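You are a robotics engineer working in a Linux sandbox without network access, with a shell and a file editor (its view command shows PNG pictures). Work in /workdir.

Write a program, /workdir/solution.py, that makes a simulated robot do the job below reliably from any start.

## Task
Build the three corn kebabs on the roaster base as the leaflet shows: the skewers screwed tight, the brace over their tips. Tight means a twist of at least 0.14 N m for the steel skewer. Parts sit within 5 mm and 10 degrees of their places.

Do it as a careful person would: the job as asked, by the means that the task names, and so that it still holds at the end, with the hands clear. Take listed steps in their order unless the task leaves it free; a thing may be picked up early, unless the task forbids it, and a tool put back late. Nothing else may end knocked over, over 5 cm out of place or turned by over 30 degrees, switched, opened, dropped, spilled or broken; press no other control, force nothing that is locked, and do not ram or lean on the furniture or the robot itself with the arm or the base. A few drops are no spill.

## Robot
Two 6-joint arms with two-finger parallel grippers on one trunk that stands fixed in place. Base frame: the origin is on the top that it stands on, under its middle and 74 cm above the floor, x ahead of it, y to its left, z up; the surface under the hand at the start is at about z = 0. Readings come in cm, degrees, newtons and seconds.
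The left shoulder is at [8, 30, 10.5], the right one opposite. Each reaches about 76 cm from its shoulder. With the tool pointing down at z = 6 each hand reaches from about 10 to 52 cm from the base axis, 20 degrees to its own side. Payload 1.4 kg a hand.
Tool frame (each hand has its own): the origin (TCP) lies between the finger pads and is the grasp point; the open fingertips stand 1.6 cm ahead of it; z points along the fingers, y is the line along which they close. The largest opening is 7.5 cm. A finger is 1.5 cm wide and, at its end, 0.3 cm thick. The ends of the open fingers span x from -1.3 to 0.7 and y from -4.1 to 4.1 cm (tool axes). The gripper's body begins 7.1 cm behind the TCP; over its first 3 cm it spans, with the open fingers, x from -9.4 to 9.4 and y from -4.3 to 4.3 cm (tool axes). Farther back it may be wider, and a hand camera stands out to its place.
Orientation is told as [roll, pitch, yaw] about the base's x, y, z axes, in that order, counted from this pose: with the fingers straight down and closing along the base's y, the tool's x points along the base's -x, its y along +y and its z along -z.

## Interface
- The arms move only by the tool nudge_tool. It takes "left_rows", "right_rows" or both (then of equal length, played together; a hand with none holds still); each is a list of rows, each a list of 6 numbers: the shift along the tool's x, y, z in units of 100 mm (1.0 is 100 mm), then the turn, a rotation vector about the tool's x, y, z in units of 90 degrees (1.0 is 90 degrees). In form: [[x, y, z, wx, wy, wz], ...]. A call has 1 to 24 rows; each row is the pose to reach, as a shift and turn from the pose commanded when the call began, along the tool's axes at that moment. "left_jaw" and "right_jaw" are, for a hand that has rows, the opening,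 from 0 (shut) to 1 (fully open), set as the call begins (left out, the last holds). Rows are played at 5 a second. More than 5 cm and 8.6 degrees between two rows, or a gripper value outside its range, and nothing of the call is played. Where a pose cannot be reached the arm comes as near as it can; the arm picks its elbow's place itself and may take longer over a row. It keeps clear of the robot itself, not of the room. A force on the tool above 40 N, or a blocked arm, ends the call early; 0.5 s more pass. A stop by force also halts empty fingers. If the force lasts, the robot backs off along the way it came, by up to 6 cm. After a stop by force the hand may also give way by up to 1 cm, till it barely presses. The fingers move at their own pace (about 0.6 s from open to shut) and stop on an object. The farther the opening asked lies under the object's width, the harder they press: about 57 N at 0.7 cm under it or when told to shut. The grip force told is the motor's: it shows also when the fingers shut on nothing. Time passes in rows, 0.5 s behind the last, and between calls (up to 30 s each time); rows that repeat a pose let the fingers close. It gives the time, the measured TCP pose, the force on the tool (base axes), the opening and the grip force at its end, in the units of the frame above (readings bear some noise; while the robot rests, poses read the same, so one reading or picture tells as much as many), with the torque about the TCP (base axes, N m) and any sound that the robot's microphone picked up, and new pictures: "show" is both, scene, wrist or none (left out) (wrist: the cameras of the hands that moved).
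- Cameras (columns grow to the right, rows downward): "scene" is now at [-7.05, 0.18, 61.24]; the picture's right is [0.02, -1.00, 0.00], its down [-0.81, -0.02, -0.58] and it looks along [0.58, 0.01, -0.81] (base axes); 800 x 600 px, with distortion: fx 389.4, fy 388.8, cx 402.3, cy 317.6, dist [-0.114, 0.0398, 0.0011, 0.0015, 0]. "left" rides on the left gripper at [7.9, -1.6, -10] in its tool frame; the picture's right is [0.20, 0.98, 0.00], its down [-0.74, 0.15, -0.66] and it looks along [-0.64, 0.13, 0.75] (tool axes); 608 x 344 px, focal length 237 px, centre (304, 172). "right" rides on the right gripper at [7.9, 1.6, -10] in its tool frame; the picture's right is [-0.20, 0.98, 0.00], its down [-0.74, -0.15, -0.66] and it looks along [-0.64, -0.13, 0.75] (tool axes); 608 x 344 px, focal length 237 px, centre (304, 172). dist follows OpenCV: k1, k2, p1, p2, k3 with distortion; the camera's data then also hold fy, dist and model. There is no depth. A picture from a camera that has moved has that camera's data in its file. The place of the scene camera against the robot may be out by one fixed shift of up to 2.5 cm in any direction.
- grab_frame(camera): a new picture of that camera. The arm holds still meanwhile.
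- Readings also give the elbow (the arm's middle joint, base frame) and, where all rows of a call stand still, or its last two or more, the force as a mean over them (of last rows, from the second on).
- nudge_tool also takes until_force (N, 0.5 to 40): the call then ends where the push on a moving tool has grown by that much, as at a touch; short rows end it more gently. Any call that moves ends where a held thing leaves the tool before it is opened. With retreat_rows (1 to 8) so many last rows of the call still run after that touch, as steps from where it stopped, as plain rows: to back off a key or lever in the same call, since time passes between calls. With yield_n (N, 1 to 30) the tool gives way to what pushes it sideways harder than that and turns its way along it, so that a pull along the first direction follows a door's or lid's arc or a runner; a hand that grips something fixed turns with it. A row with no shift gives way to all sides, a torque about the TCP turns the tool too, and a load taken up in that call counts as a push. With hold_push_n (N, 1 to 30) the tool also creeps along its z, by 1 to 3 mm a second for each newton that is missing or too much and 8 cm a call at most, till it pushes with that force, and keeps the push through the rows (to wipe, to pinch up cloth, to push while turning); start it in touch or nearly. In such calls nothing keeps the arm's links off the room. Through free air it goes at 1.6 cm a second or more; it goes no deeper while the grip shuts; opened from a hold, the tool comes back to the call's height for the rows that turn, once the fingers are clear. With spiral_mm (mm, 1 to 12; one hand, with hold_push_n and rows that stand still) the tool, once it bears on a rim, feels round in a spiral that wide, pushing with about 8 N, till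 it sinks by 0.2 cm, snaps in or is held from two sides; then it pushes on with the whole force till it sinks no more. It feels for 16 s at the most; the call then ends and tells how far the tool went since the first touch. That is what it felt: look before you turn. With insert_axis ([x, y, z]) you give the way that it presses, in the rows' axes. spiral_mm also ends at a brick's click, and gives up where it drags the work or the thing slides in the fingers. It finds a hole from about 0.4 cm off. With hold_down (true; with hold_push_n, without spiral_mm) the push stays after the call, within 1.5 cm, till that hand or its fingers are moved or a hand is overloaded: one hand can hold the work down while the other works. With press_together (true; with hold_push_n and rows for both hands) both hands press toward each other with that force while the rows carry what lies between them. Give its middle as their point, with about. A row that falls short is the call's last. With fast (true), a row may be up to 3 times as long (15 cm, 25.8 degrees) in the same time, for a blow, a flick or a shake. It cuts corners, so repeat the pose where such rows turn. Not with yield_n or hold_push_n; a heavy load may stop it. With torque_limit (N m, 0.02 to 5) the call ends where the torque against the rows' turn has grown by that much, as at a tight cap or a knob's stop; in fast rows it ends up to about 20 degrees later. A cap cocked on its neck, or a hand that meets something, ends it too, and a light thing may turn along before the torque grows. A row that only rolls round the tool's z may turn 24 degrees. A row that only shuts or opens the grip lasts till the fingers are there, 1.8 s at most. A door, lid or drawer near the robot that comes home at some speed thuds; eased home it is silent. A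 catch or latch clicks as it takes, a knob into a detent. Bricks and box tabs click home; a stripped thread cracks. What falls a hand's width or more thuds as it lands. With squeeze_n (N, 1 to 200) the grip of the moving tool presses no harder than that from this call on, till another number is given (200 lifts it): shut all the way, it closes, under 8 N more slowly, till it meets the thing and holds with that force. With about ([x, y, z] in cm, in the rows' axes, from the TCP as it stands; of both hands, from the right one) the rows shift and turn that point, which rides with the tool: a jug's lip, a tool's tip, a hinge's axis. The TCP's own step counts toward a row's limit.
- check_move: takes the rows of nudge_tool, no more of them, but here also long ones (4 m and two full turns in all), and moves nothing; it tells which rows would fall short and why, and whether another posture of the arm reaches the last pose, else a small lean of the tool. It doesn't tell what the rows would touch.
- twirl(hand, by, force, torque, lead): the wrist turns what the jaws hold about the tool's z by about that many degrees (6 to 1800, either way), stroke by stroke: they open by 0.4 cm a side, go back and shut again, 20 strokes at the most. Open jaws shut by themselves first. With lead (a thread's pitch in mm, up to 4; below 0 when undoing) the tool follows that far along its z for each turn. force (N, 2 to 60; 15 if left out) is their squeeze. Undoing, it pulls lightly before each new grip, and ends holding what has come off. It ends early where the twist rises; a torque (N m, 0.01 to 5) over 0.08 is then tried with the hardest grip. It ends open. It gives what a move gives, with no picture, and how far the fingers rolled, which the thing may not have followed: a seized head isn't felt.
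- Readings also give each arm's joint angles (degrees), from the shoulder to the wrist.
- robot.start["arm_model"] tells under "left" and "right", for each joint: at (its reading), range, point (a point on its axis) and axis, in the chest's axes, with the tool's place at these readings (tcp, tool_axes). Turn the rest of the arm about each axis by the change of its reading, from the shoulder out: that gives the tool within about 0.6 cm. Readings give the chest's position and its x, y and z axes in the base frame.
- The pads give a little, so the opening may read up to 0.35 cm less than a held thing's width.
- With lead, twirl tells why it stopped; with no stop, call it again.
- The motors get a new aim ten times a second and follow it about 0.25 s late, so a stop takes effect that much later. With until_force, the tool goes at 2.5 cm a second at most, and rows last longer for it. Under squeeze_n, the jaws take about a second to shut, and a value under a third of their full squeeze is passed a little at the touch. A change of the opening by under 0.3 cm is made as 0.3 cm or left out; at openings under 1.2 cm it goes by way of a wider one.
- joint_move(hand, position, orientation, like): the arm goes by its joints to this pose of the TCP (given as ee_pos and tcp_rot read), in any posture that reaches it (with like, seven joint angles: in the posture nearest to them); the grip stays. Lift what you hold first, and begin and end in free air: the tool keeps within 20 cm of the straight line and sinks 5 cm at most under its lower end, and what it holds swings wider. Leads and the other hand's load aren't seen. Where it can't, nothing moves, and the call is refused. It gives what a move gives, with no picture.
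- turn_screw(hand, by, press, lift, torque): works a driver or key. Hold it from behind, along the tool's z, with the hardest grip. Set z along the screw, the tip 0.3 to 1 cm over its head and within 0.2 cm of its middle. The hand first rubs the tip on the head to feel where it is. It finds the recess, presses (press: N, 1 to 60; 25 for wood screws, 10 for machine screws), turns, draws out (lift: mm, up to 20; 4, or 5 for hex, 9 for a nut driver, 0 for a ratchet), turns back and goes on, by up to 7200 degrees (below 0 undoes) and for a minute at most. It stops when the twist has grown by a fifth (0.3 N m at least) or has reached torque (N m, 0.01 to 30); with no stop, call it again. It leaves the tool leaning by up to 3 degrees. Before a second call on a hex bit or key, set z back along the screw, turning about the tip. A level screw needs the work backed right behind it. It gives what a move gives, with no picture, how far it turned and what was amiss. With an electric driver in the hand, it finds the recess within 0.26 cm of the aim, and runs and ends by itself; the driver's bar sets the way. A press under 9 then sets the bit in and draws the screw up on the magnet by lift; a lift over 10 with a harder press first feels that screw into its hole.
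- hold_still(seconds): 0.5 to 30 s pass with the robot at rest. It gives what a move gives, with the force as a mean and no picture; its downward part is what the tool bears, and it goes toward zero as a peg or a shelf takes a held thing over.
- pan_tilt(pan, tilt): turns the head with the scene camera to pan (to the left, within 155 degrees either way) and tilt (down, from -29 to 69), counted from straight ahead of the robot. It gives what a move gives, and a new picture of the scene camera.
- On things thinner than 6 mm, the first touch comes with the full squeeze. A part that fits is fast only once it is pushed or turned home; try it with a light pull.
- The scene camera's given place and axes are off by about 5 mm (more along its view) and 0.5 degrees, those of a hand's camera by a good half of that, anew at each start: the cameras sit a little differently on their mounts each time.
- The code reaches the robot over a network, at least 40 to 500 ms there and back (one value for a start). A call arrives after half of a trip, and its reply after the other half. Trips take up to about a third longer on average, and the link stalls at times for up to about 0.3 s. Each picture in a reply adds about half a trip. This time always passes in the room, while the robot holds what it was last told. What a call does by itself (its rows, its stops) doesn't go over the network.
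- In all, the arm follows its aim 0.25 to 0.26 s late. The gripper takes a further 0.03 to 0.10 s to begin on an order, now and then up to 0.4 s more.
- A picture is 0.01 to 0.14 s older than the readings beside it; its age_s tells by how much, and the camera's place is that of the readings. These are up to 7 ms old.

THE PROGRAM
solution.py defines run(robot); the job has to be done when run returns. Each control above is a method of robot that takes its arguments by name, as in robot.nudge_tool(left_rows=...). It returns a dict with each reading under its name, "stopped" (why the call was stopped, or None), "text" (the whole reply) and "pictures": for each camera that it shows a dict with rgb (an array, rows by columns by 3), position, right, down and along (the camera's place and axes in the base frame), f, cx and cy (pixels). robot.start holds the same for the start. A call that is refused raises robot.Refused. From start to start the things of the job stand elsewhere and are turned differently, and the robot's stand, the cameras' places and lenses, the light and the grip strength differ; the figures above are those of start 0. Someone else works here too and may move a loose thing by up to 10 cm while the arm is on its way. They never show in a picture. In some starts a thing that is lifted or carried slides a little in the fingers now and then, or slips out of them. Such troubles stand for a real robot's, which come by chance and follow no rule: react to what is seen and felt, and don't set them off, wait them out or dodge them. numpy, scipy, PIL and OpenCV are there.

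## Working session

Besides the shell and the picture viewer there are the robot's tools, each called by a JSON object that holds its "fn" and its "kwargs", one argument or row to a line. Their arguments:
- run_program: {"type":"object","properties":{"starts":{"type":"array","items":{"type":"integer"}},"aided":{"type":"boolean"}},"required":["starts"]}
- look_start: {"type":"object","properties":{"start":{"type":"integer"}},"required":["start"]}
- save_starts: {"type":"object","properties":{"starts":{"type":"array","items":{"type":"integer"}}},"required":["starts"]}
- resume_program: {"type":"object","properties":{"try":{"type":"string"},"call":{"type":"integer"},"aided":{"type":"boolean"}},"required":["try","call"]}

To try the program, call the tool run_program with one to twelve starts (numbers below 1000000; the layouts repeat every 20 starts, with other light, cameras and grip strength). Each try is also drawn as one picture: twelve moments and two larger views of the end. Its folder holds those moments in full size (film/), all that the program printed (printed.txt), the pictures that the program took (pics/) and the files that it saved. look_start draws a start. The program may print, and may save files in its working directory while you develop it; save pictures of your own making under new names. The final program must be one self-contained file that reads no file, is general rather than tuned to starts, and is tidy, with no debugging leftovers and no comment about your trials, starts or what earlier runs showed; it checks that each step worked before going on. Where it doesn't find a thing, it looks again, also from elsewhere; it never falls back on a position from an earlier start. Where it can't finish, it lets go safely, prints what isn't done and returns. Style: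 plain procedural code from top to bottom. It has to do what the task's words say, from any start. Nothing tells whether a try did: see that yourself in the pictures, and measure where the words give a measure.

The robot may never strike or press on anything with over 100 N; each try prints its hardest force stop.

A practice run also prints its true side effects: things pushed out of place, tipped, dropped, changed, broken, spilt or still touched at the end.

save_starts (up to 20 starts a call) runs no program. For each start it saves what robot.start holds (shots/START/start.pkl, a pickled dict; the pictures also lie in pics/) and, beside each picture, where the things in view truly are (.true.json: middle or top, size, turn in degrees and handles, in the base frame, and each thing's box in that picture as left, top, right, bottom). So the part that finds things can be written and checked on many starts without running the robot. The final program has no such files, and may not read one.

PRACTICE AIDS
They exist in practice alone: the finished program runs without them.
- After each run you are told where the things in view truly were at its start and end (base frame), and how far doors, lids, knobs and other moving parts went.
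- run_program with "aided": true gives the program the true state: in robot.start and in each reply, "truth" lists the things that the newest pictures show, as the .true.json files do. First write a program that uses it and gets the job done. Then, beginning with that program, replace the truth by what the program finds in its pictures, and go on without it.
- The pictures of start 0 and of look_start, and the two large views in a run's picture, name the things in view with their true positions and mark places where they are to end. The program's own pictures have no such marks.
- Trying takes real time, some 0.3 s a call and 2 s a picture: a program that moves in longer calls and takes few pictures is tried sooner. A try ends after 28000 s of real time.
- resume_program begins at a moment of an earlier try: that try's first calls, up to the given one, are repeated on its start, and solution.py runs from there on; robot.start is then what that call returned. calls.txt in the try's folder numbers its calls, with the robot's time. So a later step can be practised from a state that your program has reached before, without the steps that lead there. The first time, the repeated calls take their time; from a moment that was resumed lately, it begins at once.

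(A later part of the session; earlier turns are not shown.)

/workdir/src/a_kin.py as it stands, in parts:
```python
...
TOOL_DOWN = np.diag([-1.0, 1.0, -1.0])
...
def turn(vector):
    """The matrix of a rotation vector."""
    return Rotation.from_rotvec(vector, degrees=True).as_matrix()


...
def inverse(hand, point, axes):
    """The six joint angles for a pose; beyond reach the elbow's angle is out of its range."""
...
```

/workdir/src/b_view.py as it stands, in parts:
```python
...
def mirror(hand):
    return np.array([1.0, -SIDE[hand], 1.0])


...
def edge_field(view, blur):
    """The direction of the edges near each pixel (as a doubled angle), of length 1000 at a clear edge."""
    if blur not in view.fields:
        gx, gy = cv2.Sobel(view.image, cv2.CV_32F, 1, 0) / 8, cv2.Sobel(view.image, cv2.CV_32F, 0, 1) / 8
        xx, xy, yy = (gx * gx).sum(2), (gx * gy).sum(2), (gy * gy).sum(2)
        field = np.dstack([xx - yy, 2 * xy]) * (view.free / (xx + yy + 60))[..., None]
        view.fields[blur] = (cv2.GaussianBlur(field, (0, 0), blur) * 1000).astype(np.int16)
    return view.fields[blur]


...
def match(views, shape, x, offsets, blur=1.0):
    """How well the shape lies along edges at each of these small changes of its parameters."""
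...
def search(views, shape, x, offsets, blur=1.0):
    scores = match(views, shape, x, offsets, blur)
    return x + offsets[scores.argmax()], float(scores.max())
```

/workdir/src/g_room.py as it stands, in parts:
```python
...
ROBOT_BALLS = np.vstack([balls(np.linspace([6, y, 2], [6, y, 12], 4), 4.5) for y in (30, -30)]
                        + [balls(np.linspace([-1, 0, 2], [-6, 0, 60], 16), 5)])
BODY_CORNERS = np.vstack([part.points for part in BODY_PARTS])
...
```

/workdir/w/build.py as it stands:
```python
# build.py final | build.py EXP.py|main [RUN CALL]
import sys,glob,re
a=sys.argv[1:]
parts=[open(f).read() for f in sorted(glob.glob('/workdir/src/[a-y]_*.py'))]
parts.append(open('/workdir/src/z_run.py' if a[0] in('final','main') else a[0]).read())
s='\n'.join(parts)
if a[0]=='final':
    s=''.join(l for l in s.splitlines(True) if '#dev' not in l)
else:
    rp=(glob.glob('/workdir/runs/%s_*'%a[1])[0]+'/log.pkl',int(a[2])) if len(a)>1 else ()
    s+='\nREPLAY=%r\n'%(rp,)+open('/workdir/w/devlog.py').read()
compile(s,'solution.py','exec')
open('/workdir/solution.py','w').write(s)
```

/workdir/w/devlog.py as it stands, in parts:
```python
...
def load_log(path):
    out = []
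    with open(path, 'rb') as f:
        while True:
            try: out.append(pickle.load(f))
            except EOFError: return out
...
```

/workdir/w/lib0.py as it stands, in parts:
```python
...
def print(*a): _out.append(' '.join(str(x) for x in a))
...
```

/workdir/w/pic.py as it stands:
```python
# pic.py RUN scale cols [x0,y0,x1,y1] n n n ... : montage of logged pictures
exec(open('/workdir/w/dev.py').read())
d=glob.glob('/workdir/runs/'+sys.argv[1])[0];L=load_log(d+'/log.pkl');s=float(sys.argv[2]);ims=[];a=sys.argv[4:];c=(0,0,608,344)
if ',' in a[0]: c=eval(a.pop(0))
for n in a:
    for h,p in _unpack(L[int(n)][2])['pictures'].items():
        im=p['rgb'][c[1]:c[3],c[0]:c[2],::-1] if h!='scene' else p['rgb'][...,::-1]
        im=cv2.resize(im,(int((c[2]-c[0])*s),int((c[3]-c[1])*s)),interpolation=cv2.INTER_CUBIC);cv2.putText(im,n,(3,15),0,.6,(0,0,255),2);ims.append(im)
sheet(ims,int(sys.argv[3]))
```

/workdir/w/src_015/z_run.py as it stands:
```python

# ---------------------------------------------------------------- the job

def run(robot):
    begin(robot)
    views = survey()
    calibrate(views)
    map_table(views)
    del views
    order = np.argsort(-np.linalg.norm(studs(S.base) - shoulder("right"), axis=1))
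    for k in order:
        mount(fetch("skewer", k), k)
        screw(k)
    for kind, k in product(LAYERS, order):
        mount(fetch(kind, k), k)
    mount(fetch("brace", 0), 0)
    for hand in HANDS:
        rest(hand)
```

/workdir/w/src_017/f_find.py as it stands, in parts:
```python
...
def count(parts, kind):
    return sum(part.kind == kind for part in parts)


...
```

```bash
cd /workdir && for k in 30 31 33; do f=runs/018_start$k/out.txt; n=$(grep -n "as it is held" $f | head -1 | cut -d: -f1); sed -n "$((n-5)),$((n+3))p" $f | cut -c1-235; grep -A40 "as it is held" $f | grep -E "^take|^mount" | head -2;  done; f=runs/018_start30/out.txt; grep -B3 "#814" $f | cut -c1-200; grep -B6 -A2 "no way out" runs/018_start{24,28,31}/out.txt | grep -E "no way|low|take|mount|sight|TROU" | cut -c1-200
```

```text
take sausage right [ 20.99  -1.16   0.68 -25.36   5.4    0.  ] pitch 44 n 622 t 923.4
    sight sausage n 624 [-0.03  0.15 -0.    0.71 -0.03  0.  ] share 0.866 0.21 true-est [-0.04 -0.08 -0.09]
    width 3.06
    held sausage n 630 slip [ 0.01 -0.06 -0.01 -0.13 -1.95  0.08] share 0.769 [0.98 0.98 0.5  0.19 0.97] at [ 21.06  -0.83   0.7  -23.5    3.75   0.4 ] true-est [ 0.04 -0.13 -0.01]
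    held sausage n 632 slip [ 0.01 -0.06 -0.02 -0.47 -2.23  0.05] share 0.696 [0.9  0.91 0.46 0.89 0.42] at [ 21.03  -0.94   3.34 -23.34   3.69   0.54] true-est [-0.04 -0.13 -0.05]
TROUBLE the sausage cannot be put on as it is held n 632 t 949.6
put down sausage [ 24.    14.     0.     0.     0.   -62.17] n 632
    held sausage n 641 slip [ 0.01 -0.06 -0.02 -1.78 -1.29  0.03] share 0.9 [1.1  1.1  1.11 0.58 1.09] at [ 24.04  13.96   4.    -0.89   1.21 -62.37] true-est [-0.03 -0.08 -0.  ]
    sight sausage n 647 [-0.07 -0.04 -0.    0.8   0.9   0.  ] share 0.896 0.21 true-est [-0.15 -0.08  0.  ]
take sausage left [23.73 13.96 -0.02  0.    0.    0.  ] pitch 30 n 715 t 1060.4
mount sausage 0 [44.71 13.47 14.76] low 7.505 n 724
take zucchini right [ 27.4  -23.96   0.92   2.37 -27.77   0.  ] pitch 40 n 538 t 844.6
    sight zucchini n 543 [ 0.06  0.03 -0.   -1.86 -0.61  0.  ] share 0.81 0.21 true-est [ 0.04 -0.14 -0.01]
    width 3.86
    held zucchini n 547 slip [ 0.02  0.02  0.06 -0.94 -1.66 -0.04] share 0.741 [0.91 0.91 0.53 0.91 0.89] at [ 27.33 -24.16   0.87  -0.14 -26.58  -0.13] true-est [ 0.07 -0.14 -0.08]
    held zucchini n 549 slip [ 0.02  0.03  0.07 -0.77 -1.56 -0.05] share 0.729 [0.9  0.91 0.59 0.8  0.92] at [ 27.43 -24.22   3.85  -0.6  -26.85  -0.15] true-est [-0.02 -0.07 -0.06]
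TROUBLE the zucchini cannot be put on as it is held n 549 t 860.0
put down zucchini [ 24.    12.     0.8    0.     0.   107.91] n 549
    held zucchini n 551 slip [ 0.02 -0.01  0.09 -1.72 -2.08  0.  ] share 0.642 [0.84 0.84 0.85 0.85 0.85] at [ 24.23  12.09   4.71  -1.08  -0.06 108.07] true-est [-0.02 -0.09 -0.11]
    sight zucchini n 557 [-0.83 -1.03 -0.01  3.19  1.98  0.  ] share 0.529 0.21 true-est [ 0.48  0.9  -0.79]
take zucchini left [23.76 11.98  0.03  0.    0.    0.  ] pitch 30 n 624 t 959.2
mount zucchini 1 [37.14 17.19 14.79] low 6.235 n 633
take sausage right [17.13 -6.36 -0.03 -5.87 16.64  0.  ] pitch 30 n 783 t 1279.7
    sight sausage n 793 [-0.09  0.37 -0.    1.14 -1.73  0.  ] share 0.479 0.21 true-est [-0.06 -0.07  0.07]
    width 3.02
    held sausage n 797 slip [  0.02   0.     0.05   0.36 -14.18   0.12] share 0.884 [0.95 0.95 1.09 1.09 1.09] at [16.9  -5.7  -0.02 -1.91  1.01  0.46] true-est [-0.07 -0.12  0.02]
    held sausage n 799 slip [  0.02   0.     0.04   0.41 -14.16   0.14] share 0.891 [1.1  0.96 1.1  1.09 1.09] at [16.88 -5.61  3.13 -2.12  0.88  0.51] true-est [-0.05 -0.21  0.07]
TROUBLE the sausage cannot be put on as it is held n 799 t 1294.2
put down sausage [ 22.     8.     0.     0.     0.   -32.58] n 799
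    held sausage n 802 slip [  0.    -0.     0.07  -0.22 -13.85  -0.07] share 0.696 [0.83 0.76 0.83 0.84 0.84] at [ 22.08   8.     4.02  -0.42   0.7  -32.92] true-est [-0.18 -0.01  0.08]
    sight sausage n 807 [ 0.04 -0.07 -0.    0.92  1.12  0.  ] share 0.85 0.21 true-est [-0.15 -0.05  0.  ]
take sausage left [21.92  7.97 -0.1   0.    0.    0.  ] pitch 30 n 872 t 1398.7
mount sausage 2 [35.38  3.49 14.74] low 7.494 n 884
    sight sausage n 807 [-0.2  -0.32  0.01  0.01 -1.47  0.  ] share 0.498 0.0 true-est [ 0.13  0.32 -0.01]
    sight sausage n 809 [-0.08 -0.04 -0.    0.34  0.43  0.  ] share 0.883 0.21 true-est [-0.01  0.   -0.  ]
take corn left [17.75 26.23  0.04  0.    0.    0.  ] pitch 30 n 810 t 1187.2
  #814 t1195 nudge_tool l [17.67, 25.0, 7.76] F[-1.7, -0.7, 0.3] T[0.02, -0.02, 0.0] w6.29 g0 stopped in row 9 (left hand): the arm was blocked (arm near the robot's body); the commanded pose is now t
runs/018_start24/out.txt-    low [37.65 13.26  7.67 -0.23 -0.59 29.96] [ 1.5  1.2 -0.2]
runs/018_start24/out.txt-    sight sausage n 809 [-0.32 -0.48 -0.04  1.57  1.13  0.  ] share 0.987 0.0 true-est [ 0.18  0.36 -0.01]
runs/018_start24/out.txt:    no way out
runs/018_start24/out.txt-take sausage right [ 23.95 -31.72   0.16   0.     0.     0.  ] pitch 30 n 811 t 1231.0
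runs/018_start24/out.txt-    sight sausage n 816 [-0.06 -0.02 -0.    1.02 -0.82  0.  ] share 0.852 0.21 true-est [ 0.09  0.06 -0.15]
runs/018_start28/out.txt-  #339 t779 nudge_tool r [34.73, -4.26, 3.63] F[-2.7, -2.1, -0.2] T[0.15, -0.1, -0.16] w2.54 g32 stopped in row 9 (right hand): the torque grew by the amount asked; the comman
runs/018_start28/out.txt-TROUBLE row 2 steps farther than a row can; nothing moved n 341 t 780.8
runs/018_start28/out.txt:    no way out
runs/018_start31/out.txt-    low [44.73 12.3   5.96 -0.55 -1.22 10.07] [ 0.2 -0.4 -0.3]
runs/018_start31/out.txt-    sight corn n 441 [-0.18 -0.02 -0.    0.56  1.9   0.  ] share 0.745 0.21 true-est [ 0.19 -0.17 -0.04]
runs/018_start31/out.txt:    no way out
runs/018_start31/out.txt-take corn left [25.46 30.02  1.28  0.    0.    0.  ] pitch 30 n 443 t 749.4
runs/018_start31/out.txt-    sight corn n 453 [-0.07  0.09  0.    0.66 -0.06  0.  ] share 0.693 0.21 true-est [ 0.1  -0.11 -0.08]
```

```bash
cd /workdir && cat > w/t42.py <<'EOF'
exec(open('w/dev.py').read())
L=load_log('runs/018_start30/log.pkl')
for n in range(806,817):
    name,kw,r=L[n];rows=kw.get('left_rows')
    print(n,name,len(rows or []),rows and np.array(rows[-1]),r['text'][:150] if name=='check_move' else (r.get('left_ee_pos'),r.get('left_joint angles')))
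print(np.array(L[814][1]['left_rows']))
EOF
python3 w/t42.py
```

```text
806 nudge_tool 0 None ([29.76, 34.14, 20.14], [-9.8, -13.3, 0.0, 98.6, 74.3, 90.1, -0.1])
807 grab_frame 0 None (None, None)
808 nudge_tool 0 None ([29.76, 34.14, 20.13], [-9.8, -13.3, 0.0, 98.6, 74.3, 90.1, -0.1])
809 grab_frame 0 None (None, None)
810 check_move 22 [ 1.83 -0.75  0.93 -0.21 -0.11 -0.5 ] every row is in reach
811 nudge_tool 0 None ([29.76, 34.14, 20.13], [-9.8, -13.3, 0.0, 98.6, 74.3, 90.1, -0.1])
812 joint_move 0 None ([29.76, 34.14, 20.13], [-9.8, -13.3, 0.0, 98.6, 74.3, 90.1, -0.1])
813 check_move 16 [ 1.72 -0.7   0.73 -0.22 -0.1  -0.48] every row is in reach
814 nudge_tool 9 [ 1.76 -0.66  0.76 -0.22 -0.11 -0.5 ] ([17.67, 25.0, 7.76], [41.0, -31.8, 0.0, 137.9, 78.1, 117.7, 97.9])
815 nudge_tool 3 [0. 0. 0. 0. 0. 0.] ([17.66, 24.95, 7.74], [41.2, -31.6, 0.0, 137.9, 78.2, 117.7, 98.2])
816 nudge_tool 6 [-0.5   0.02 -0.22 -0.   -0.01 -0.  ] ([19.42, 27.82, 11.98], [26.8, -33.7, 0.0, 129.2, 81.5, 118.5, 81.8])
[[ 0.15 -0.13  0.04 -0.01  0.02 -0.04]
 [ 0.43 -0.37  0.13 -0.04  0.05 -0.11]
 [ 0.72 -0.55  0.21 -0.08  0.06 -0.19]
 [ 1.01 -0.68  0.31 -0.12  0.06 -0.26]
 [ 1.27 -0.74  0.42 -0.17  0.03 -0.33]
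 [ 1.49 -0.74  0.54 -0.2  -0.01 -0.39]
 [ 1.67 -0.7   0.67 -0.22 -0.07 -0.45]
 [ 1.73 -0.67  0.73 -0.22 -0.1  -0.48]
 [ 1.76 -0.66  0.76 -0.22 -0.11 -0.5 ]]
```

```bash
cd /workdir && cat >> w/t42.py <<'EOF'
r=L[812][2];kw=L[812][1];print(kw)
A=Rotation.from_euler('xyz',kw['orientation'],degrees=True).as_matrix()@TOOL_DOWN;p=np.array(kw['position'])
for row in np.array(L[814][1]['left_rows'])[-4:]:
    P,B=p+A@row[:3]*10,A@turn(row[3:]*90);q=inverse('left',P,B)
    c=P+(BODY_CORNERS*mirror('left'))@B.T;d=cdist(c,ROBOT_BALLS[:,:3])-ROBOT_BALLS[:,3];i,j=np.unravel_index(d.argmin(),d.shape)
    print(P,q,d.min(),BODY_CORNERS[i],c[i],ROBOT_BALLS[j])
print(rq(L[814][2],'left'));print(L[814][2]['text'][-500:])
EOF
python3 w/t42.py | tail -12 | cut -c1-250; grep -h "blocked" runs/01[5-8]*/out.txt | grep "^  #" | cut -c1-170
```

```text
[-40.95 -31.77 137.93  78.14  27.7   97.89]
_wrist_torque: [0.0, 0.0, -0.02]
right_width: 4.41
right_gripper_force: 0.0
right_joint angles: [-9.7, -13.4, 0.0, 98.8, 74.3, 90.1, 0.1]
right_elbow: [1.91, -29.29, 36.21]
left joints allow a turn about the tool's z of: [80.0, -10.0]
chest position: [0.01, 0.0, 10.48]
chest axes: [[1.0, 0.0, 0.0], [0.0, 1.0, 0.0], [0.0, 0.0, 1.0]]
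head pan, tilt: [12.9, 53.3]
stops so far: 1
stopped in row 9 (left hand): the arm was blocked (arm near the robot's body); the commanded pose is now the measured one
  #814 t1195 nudge_tool l [17.67, 25.0, 7.76] F[-1.7, -0.7, 0.3] T[0.02, -0.02, 0.0] w6.29 g0 stopped in row 9 (left hand): the arm was blocked (arm near the robot's body
```

```bash
cd /workdir && python3 w/t42.py | tail -22 | head -11 | cut -c1-250; grep -h "stopped" runs/01[5-8]*/out.txt | grep "^  #" | grep -v torque | cut -c1-220 | head; grep -l "out of reach" runs/018*/out.txt
```

```text
 [ 1.27 -0.74  0.42 -0.17  0.03 -0.33]
 [ 1.49 -0.74  0.54 -0.2  -0.01 -0.39]
 [ 1.67 -0.7   0.67 -0.22 -0.07 -0.45]
 [ 1.73 -0.67  0.73 -0.22 -0.1  -0.48]
 [ 1.76 -0.66  0.76 -0.22 -0.11 -0.5 ]]
{'hand': 'right', 'position': [29.730672701375873, -34.1843578676144, 20.12375926829079], 'orientation': [7.951386703658792e-16, -20.46422088007347, -9.999999999999998], 'like': [-9.8, -13.5, 0.0, 98.9, 74.4, 90.0, -0.2]}
[ 16.53 -39.41   9.81] [-82.8   71.83 -90.   106.82  19.48 113.59] 5.7012416618387185 [ 0.9 -4.3 -6.4] [ 11.73 -37.61  15.64] [  6.  -30.   12.    4.5]
[ 15.44 -38.81   8.03] [-84.69  73.32 -90.   108.51  22.79 122.66] 4.158197378703255 [ 0.9 -4.3 -6.4] [  9.98 -37.56  13.41] [  6.  -30.   12.    4.5]
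[ 15.11 -38.44   7.22] [-85.54  74.03 -90.   109.12  24.71 126.97] 3.6261771341493994 [ 0.9 -4.3 -6.4] [  9.33 -37.41  12.3 ] [  6.  -30.   12.    4.5]
[ 14.99 -38.25   6.83] [-85.94  74.37 -90.   109.35  25.73 129.07] 3.42636893874126 [ 0.9 -4.3 -6.4] [  9.06 -37.31  11.75] [  6.  -30.   12.    4.5]
[-40.95 -31.77 137.93  78.14  27.7   97.89]
  #363 t619 nudge_tool l [36.97, 10.14, 3.81] F[2.2, -2.4, -0.2] T[0.02, -0.04, 0.01] w0.00 g42 stopped in row 14 (left hand): the held thing left the tool; the commanded pose is now the measured one
  #211 t348 nudge_tool r [37.07, 0.38, 7.56] F[-0.5, -0.2, -1.1] T[0.01, 0.03, -0.03] w0.40 g57 stopped in row 2 (right hand): it sank and bears again, or is held from two sides; the commanded pose is now the measured on
  #270 t425 nudge_tool r [36.92, 0.16, 7.55] F[-0.6, 0.2, -0.8] T[0.02, -0.02, -0.01] w0.40 g57 stopped in row 2 (right hand): it sank and bears again, or is held from two sides; the commanded pose is now the measured on
  #347 t533 nudge_tool r [36.63, 0.1, 7.58] F[-0.1, 0.0, 0.0] T[0.0, -0.04, 0.02] w0.40 g58 stopped in row 2 (right hand): it sank and bears again, or is held from two sides; the commanded pose is now the measured one th
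  #322 t443 nudge_tool r [43.67, 4.15, 6.25] F[0.1, 0.4, -0.8] T[0.02, -0.05, -0.02] w0.41 g54 stopped in row 2 (right hand): it sank and bears again, or is held from two sides; the commanded pose is now the measured one
  #151 t226 nudge_tool r [44.94, -1.43, 6.58] F[1.0, 1.0, 0.6] T[0.01, 0.02, -0.01] w0.40 g60 stopped in row 2 (right hand): it sank and bears again, or is held from two sides; the commanded pose is now the measured one 
  #215 t295 nudge_tool r [44.88, -1.4, 6.56] F[0.3, -0.3, 0.4] T[-0.01, 0.0, -0.05] w0.40 g60 stopped in row 2 (right hand): it sank and bears again, or is held from two sides; the commanded pose is now the measured one 
  #276 t366 nudge_tool r [44.9, -0.82, 5.97] F[1.2, 0.6, -1.1] T[0.04, -0.03, -0.03] w0.40 g60 stopped in row 2 (right hand): it sank and bears again, or is held from two sides; the commanded pose is now the measured one
  #814 t1195 nudge_tool l [17.67, 25.0, 7.76] F[-1.7, -0.7, 0.3] T[0.02, -0.02, 0.0] w6.29 g0 stopped in row 9 (left hand): the arm was blocked (arm near the robot's body); the commanded pose is now the measured one stop
```

```bash
cd /workdir && sed -i "s/A=Rotation.from_euler('xyz',kw\['orientation'\],degrees=True).as_matrix()@TOOL_DOWN;p=np.array(kw\['position'\])/A=Rotation.from_euler('xyz',np.array(kw['orientation'])*[-1,1,-1],degrees=True).as_matrix()@TOOL_DOWN;p=np.array(kw['position'])*[1,-1,1]/" w/t42.py && python3 w/t42.py | grep -A5 "^{" | cut -c1-250; python3 w/pic.py 018_start30 1 2 809 820 >/dev/null; ls runs/018_start30/film | head -20; grep -n "^81[2-6] " runs/018_start30/calls.txt | cut -c1-200
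```

```text
{'hand': 'right', 'position': [29.730672701375873, -34.1843578676144, 20.12375926829079], 'orientation': [7.951386703658792e-16, -20.46422088007347, -9.999999999999998], 'like': [-9.8, -13.5, 0.0, 98.9, 74.4, 90.0, -0.2]}
[19.11 24.76  9.81] [-31.93 -28.33 131.02  77.49  22.97  80.62] 5.701241661838717 [ 0.9 -4.3 -6.4] [13.99 24.81 15.64] [ 6.  30.  12.   4.5]
[17.88 24.95  8.03] [-39.59 -31.02 136.87  78.02  27.12  95.34] 4.158197378703253 [ 0.9 -4.3 -6.4] [12.33 24.26 13.41] [ 6.  30.  12.   4.5]
[17.44 25.18  7.22] [-43.31 -32.32 139.71  78.28  29.14 102.49] 3.626177134149387 [ 0.9 -4.3 -6.4] [11.66 24.18 12.3 ] [ 6.  30.  12.   4.5]
[17.27 25.33  6.83] [-45.13 -32.96 141.11  78.41  30.13 106.  ] 3.4263689387412555 [ 0.9 -4.3 -6.4] [11.37 24.18 11.75] [ 6.  30.  12.   4.5]
[-40.95 -31.77 137.93  78.14  27.7   97.89]
00_0s.png
01_95s.png
02_319s.png
03_522s.png
04_797s.png
05_908s.png
06_1095s.png
07_1173s.png
08_1331s.png
09_1345s.png
10_1461s.png
11_1520s.png
812:812 1192.3 s joint_move
813:813 1192.5 s check_move
814:814 1195.0 s nudge_tool
815:815 1196.3 s nudge_tool
816:816 1198.2 s nudge_tool
```

```bash
cd /workdir && python3 w/st1.py 018 | cut -c1-420; python3 - <<'EOF'
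import re,glob,numpy as np
for d in sorted(glob.glob('/workdir/runs/018_start*')):
    for l in open(d+'/out.txt'):
        if l.startswith('    held'):
            s=np.array(re.search(r'slip \[(.*?)\]',l)[1].split(),float)
            if abs(s[2])>.3: print(d[-7:],l[:100])
EOF
```

```text
018_start24
  sk 15/15/19 s2 p1 SL0.0 | sk 15/16/12 s9 p18 SL0.0 | sk 13/4/18 s4 p7 SL0.1 | sk 5/9/899 s3 p1 SL0.1 | co 4/2/15 s2 p1 SL0.1 | coT 9/10/3 s4 p1 SL0.1 | co 13/7/11 s2 p1 SL0.1 | zu 8/4/18 s2 p1 SL0.0 | zu 27/29/42 s2 p1 SL0.3 | zu 7/4/11 s4 p1 SL0.0 | sa 13/19/9 s2 p1 SL0.1 | saT 35/47/50 s3 p1 SL0.2 | sa 11/7/10 s2 p1 SL0.1 | co 22/22/28 s2 p1 SL0.0 | co 22/22/13 s2 p1 SL0.1 | co 22/10/20 s2 p1 SL0.1 | br 0/0/0 s2 
018_start26
  sk 10/14/14 s2 p1 SL0.1 | sk 6/15/8 s2 p1 SL0.1 | sk 27/15/13 s4 p1 SL0.2 | co 24/21/9 s2 p1 SL0.1 | co 11/3/22 s3 p1 SL0.0 | co 11/9/18 s2 p1 SL0.1 | zu 7/22/13 s2 p1 SL0.1 | zu 14/5/6 s3 p1 SL0.1 | zu 6/3/28 s2 p1 SL0.0 | sa 3/5/9 s2 p1 SL0.0 | sa 13/12/21 s3 p1 SL0.1 | sa 10/11/15 s3 p1 SL0.1 | co 9/7/9 s2 p1 SL0.1 | coT 12/12/16 s4 p1 SL0.1 | co 11/13/15 s3 p1 SL0.0 | br 0/0/0 s3 p1 SL0.1
018_start28
  sk 4/8/24 s3 p1 SL0.0 | sk 8/5/12 s2 p1 SL0.0 | sk 4/14/894 s4 p7 SL0.1 | coT 5/5/8 s2 p1 SL0.0 | co 10/13/15 s2 p1 SL0.0 | co 9/11/21 s4 p1 SL0.1 | zuT 6/2/21 s2 p1 SL0.0 | zu 5/5/13 s3 p1 SL0.1 | zu 17/13/11 s2 p1 SL0.1 | sa 11/8/25 s2 p1 SL0.1 | sa 7/11/9 s2 p1 SL0.0 | sa 13/15/2 s2 p1 SL0.0 | co 11/9/3 s3 p1 SL0.0 | co 4/12/23 s4 p1 SL0.1 | co 13/13/13 s4 p1 SL0.1 | br 0/0/0 s2 p1 SL0.1
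018_start29
  sk 24/22/23 s3 p1 SL0.2
018_start30
  sk 14/18/16 s2 p1 SL0.0 | sk 13/24/11 s2 p1 SL0.1 | sk 3302/3302/11 s3 p1 SL0.1 | co 4/9/7 s2 p1 SL0.0 | co 22/21/6 s2 p1 SL0.1 | coT 20/24/15 s2 p1 SL0.1 | zu 20/18/26 s2 p1 SL0.1 | zu 4/11/14 s2 p1 SL0.2 | zuT 11/9/18 s4 p1 SL0.1 | sa 12/10/15 s4 p1 SL0.1 | sa 5/10/12 s2 p1 SL0.0 | saT 1/3/15 s2 p1 SL0.1 | coT 30/25/29 s4 p1 SL0.1 | co 36/36/30 s2 p2 SL0.1 | co 12/14/4 s2 p1 SL0.0 | br 0/0/0 s3 p1 SL0.1
018_start31
  sk 21/5/24 s4 p1 SL0.0 | sk 3/12/31 s5 p7 SL0.1 | sk 3142/3140/895 s3 p1 SL0.1 | co 6/9/9 s4 p1 SL0.1 | co 15/9/26 s2 p1 SL0.1 | co 12/15/18 s2 p1 SL0.1 | zu 9/23/11 s2 p1 SL0.0 | zu 6/11/13 s2 p1 SL0.0 | zu 17/9/25 s2 p1 SL0.1 | sa 21/27/27 s2 p1 SL0.0 | sa 9/16/34 s2 p1 SL0.1 | sa 11/7/9 s3 p1 SL0.0 | co 10/14/16 s4 p1 SL0.0 | co 14/12/24 s3 p1 SL0.0 | co 29/33/33 s3 p1 SL0.0 | brT 0/0/0 s2 p1 SL0.2
018_start33
  sk 24/7/22 s2 p1 SL0.0 | sk 7/20/14 s6 p18 SL0.2 | sk 14/29/22 s5 p7 SL0.2 | sk 6/18/903 s4 p1 SL0.1 | co 9/5/3 s3 p1 SL0.1 | co 40/42/29 s2 p1 SL0.1 | co 51/51/36 s2 p1 SL0.1 | zu 12/13/12 s2 p1 SL0.1 | zuT 14/17/26 s3 p1 SL0.0 | zu 14/14/20 s3 p1 SL0.1 | sa 21/27/24 s2 p1 SL0.1 | sa 14/11/20 s2 p1 SL0.1 | sa 32/41/27 s4 p1 SL0.0 | co 43/41/29 s4 p1 SL0.1 | co 43/45/18 s2 p1 SL0.1 | co 40/39/11 s4 p1 SL0.1 | br 0/
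018_start34
  sk 12/10/11 s2 p1 SL0.0
```

```bash
cd /workdir && python3 - <<'EOF'
def sub(f,a,b,n=1):
    s=open(f).read(); assert s.count(a)>=1,(f,a); assert n!=1 or s.count(a)==1,(f,a,s.count(a)); open(f,'w').write(s.replace(a,b))
B='src/b_view.py'
sub(B,'view.fields[blur] = (cv2.GaussianBlur(field, (0, 0), blur) * 1000).astype(np.int16)','view.fields = {blur: (cv2.GaussianBlur(field, (0, 0), blur) * 1000).astype(np.int16)}')
sub(B,'''    scores = match(views, shape, x, offsets, blur)
''','''    scores = np.concatenate([match(views, shape, x, part, blur) for part in np.array_split(offsets, len(offsets) // 3000 + 1)])
''')
EOF
time python3 w/t43.py
```

```text
import 85 41020
views 152 100936
before 160 110796
tracks 255 115616
calibrated 538 spots [0.17 0.36] slack [0.08 0.03 0.02 0.02 0.03 0.03]
cal 255 115924
map 260 206960
real	0m29.206s
user	0m38.678s
sys	0m0.348s
```

```bash
cd /workdir; python3 w/build.py main
```

```text
(no output)
```

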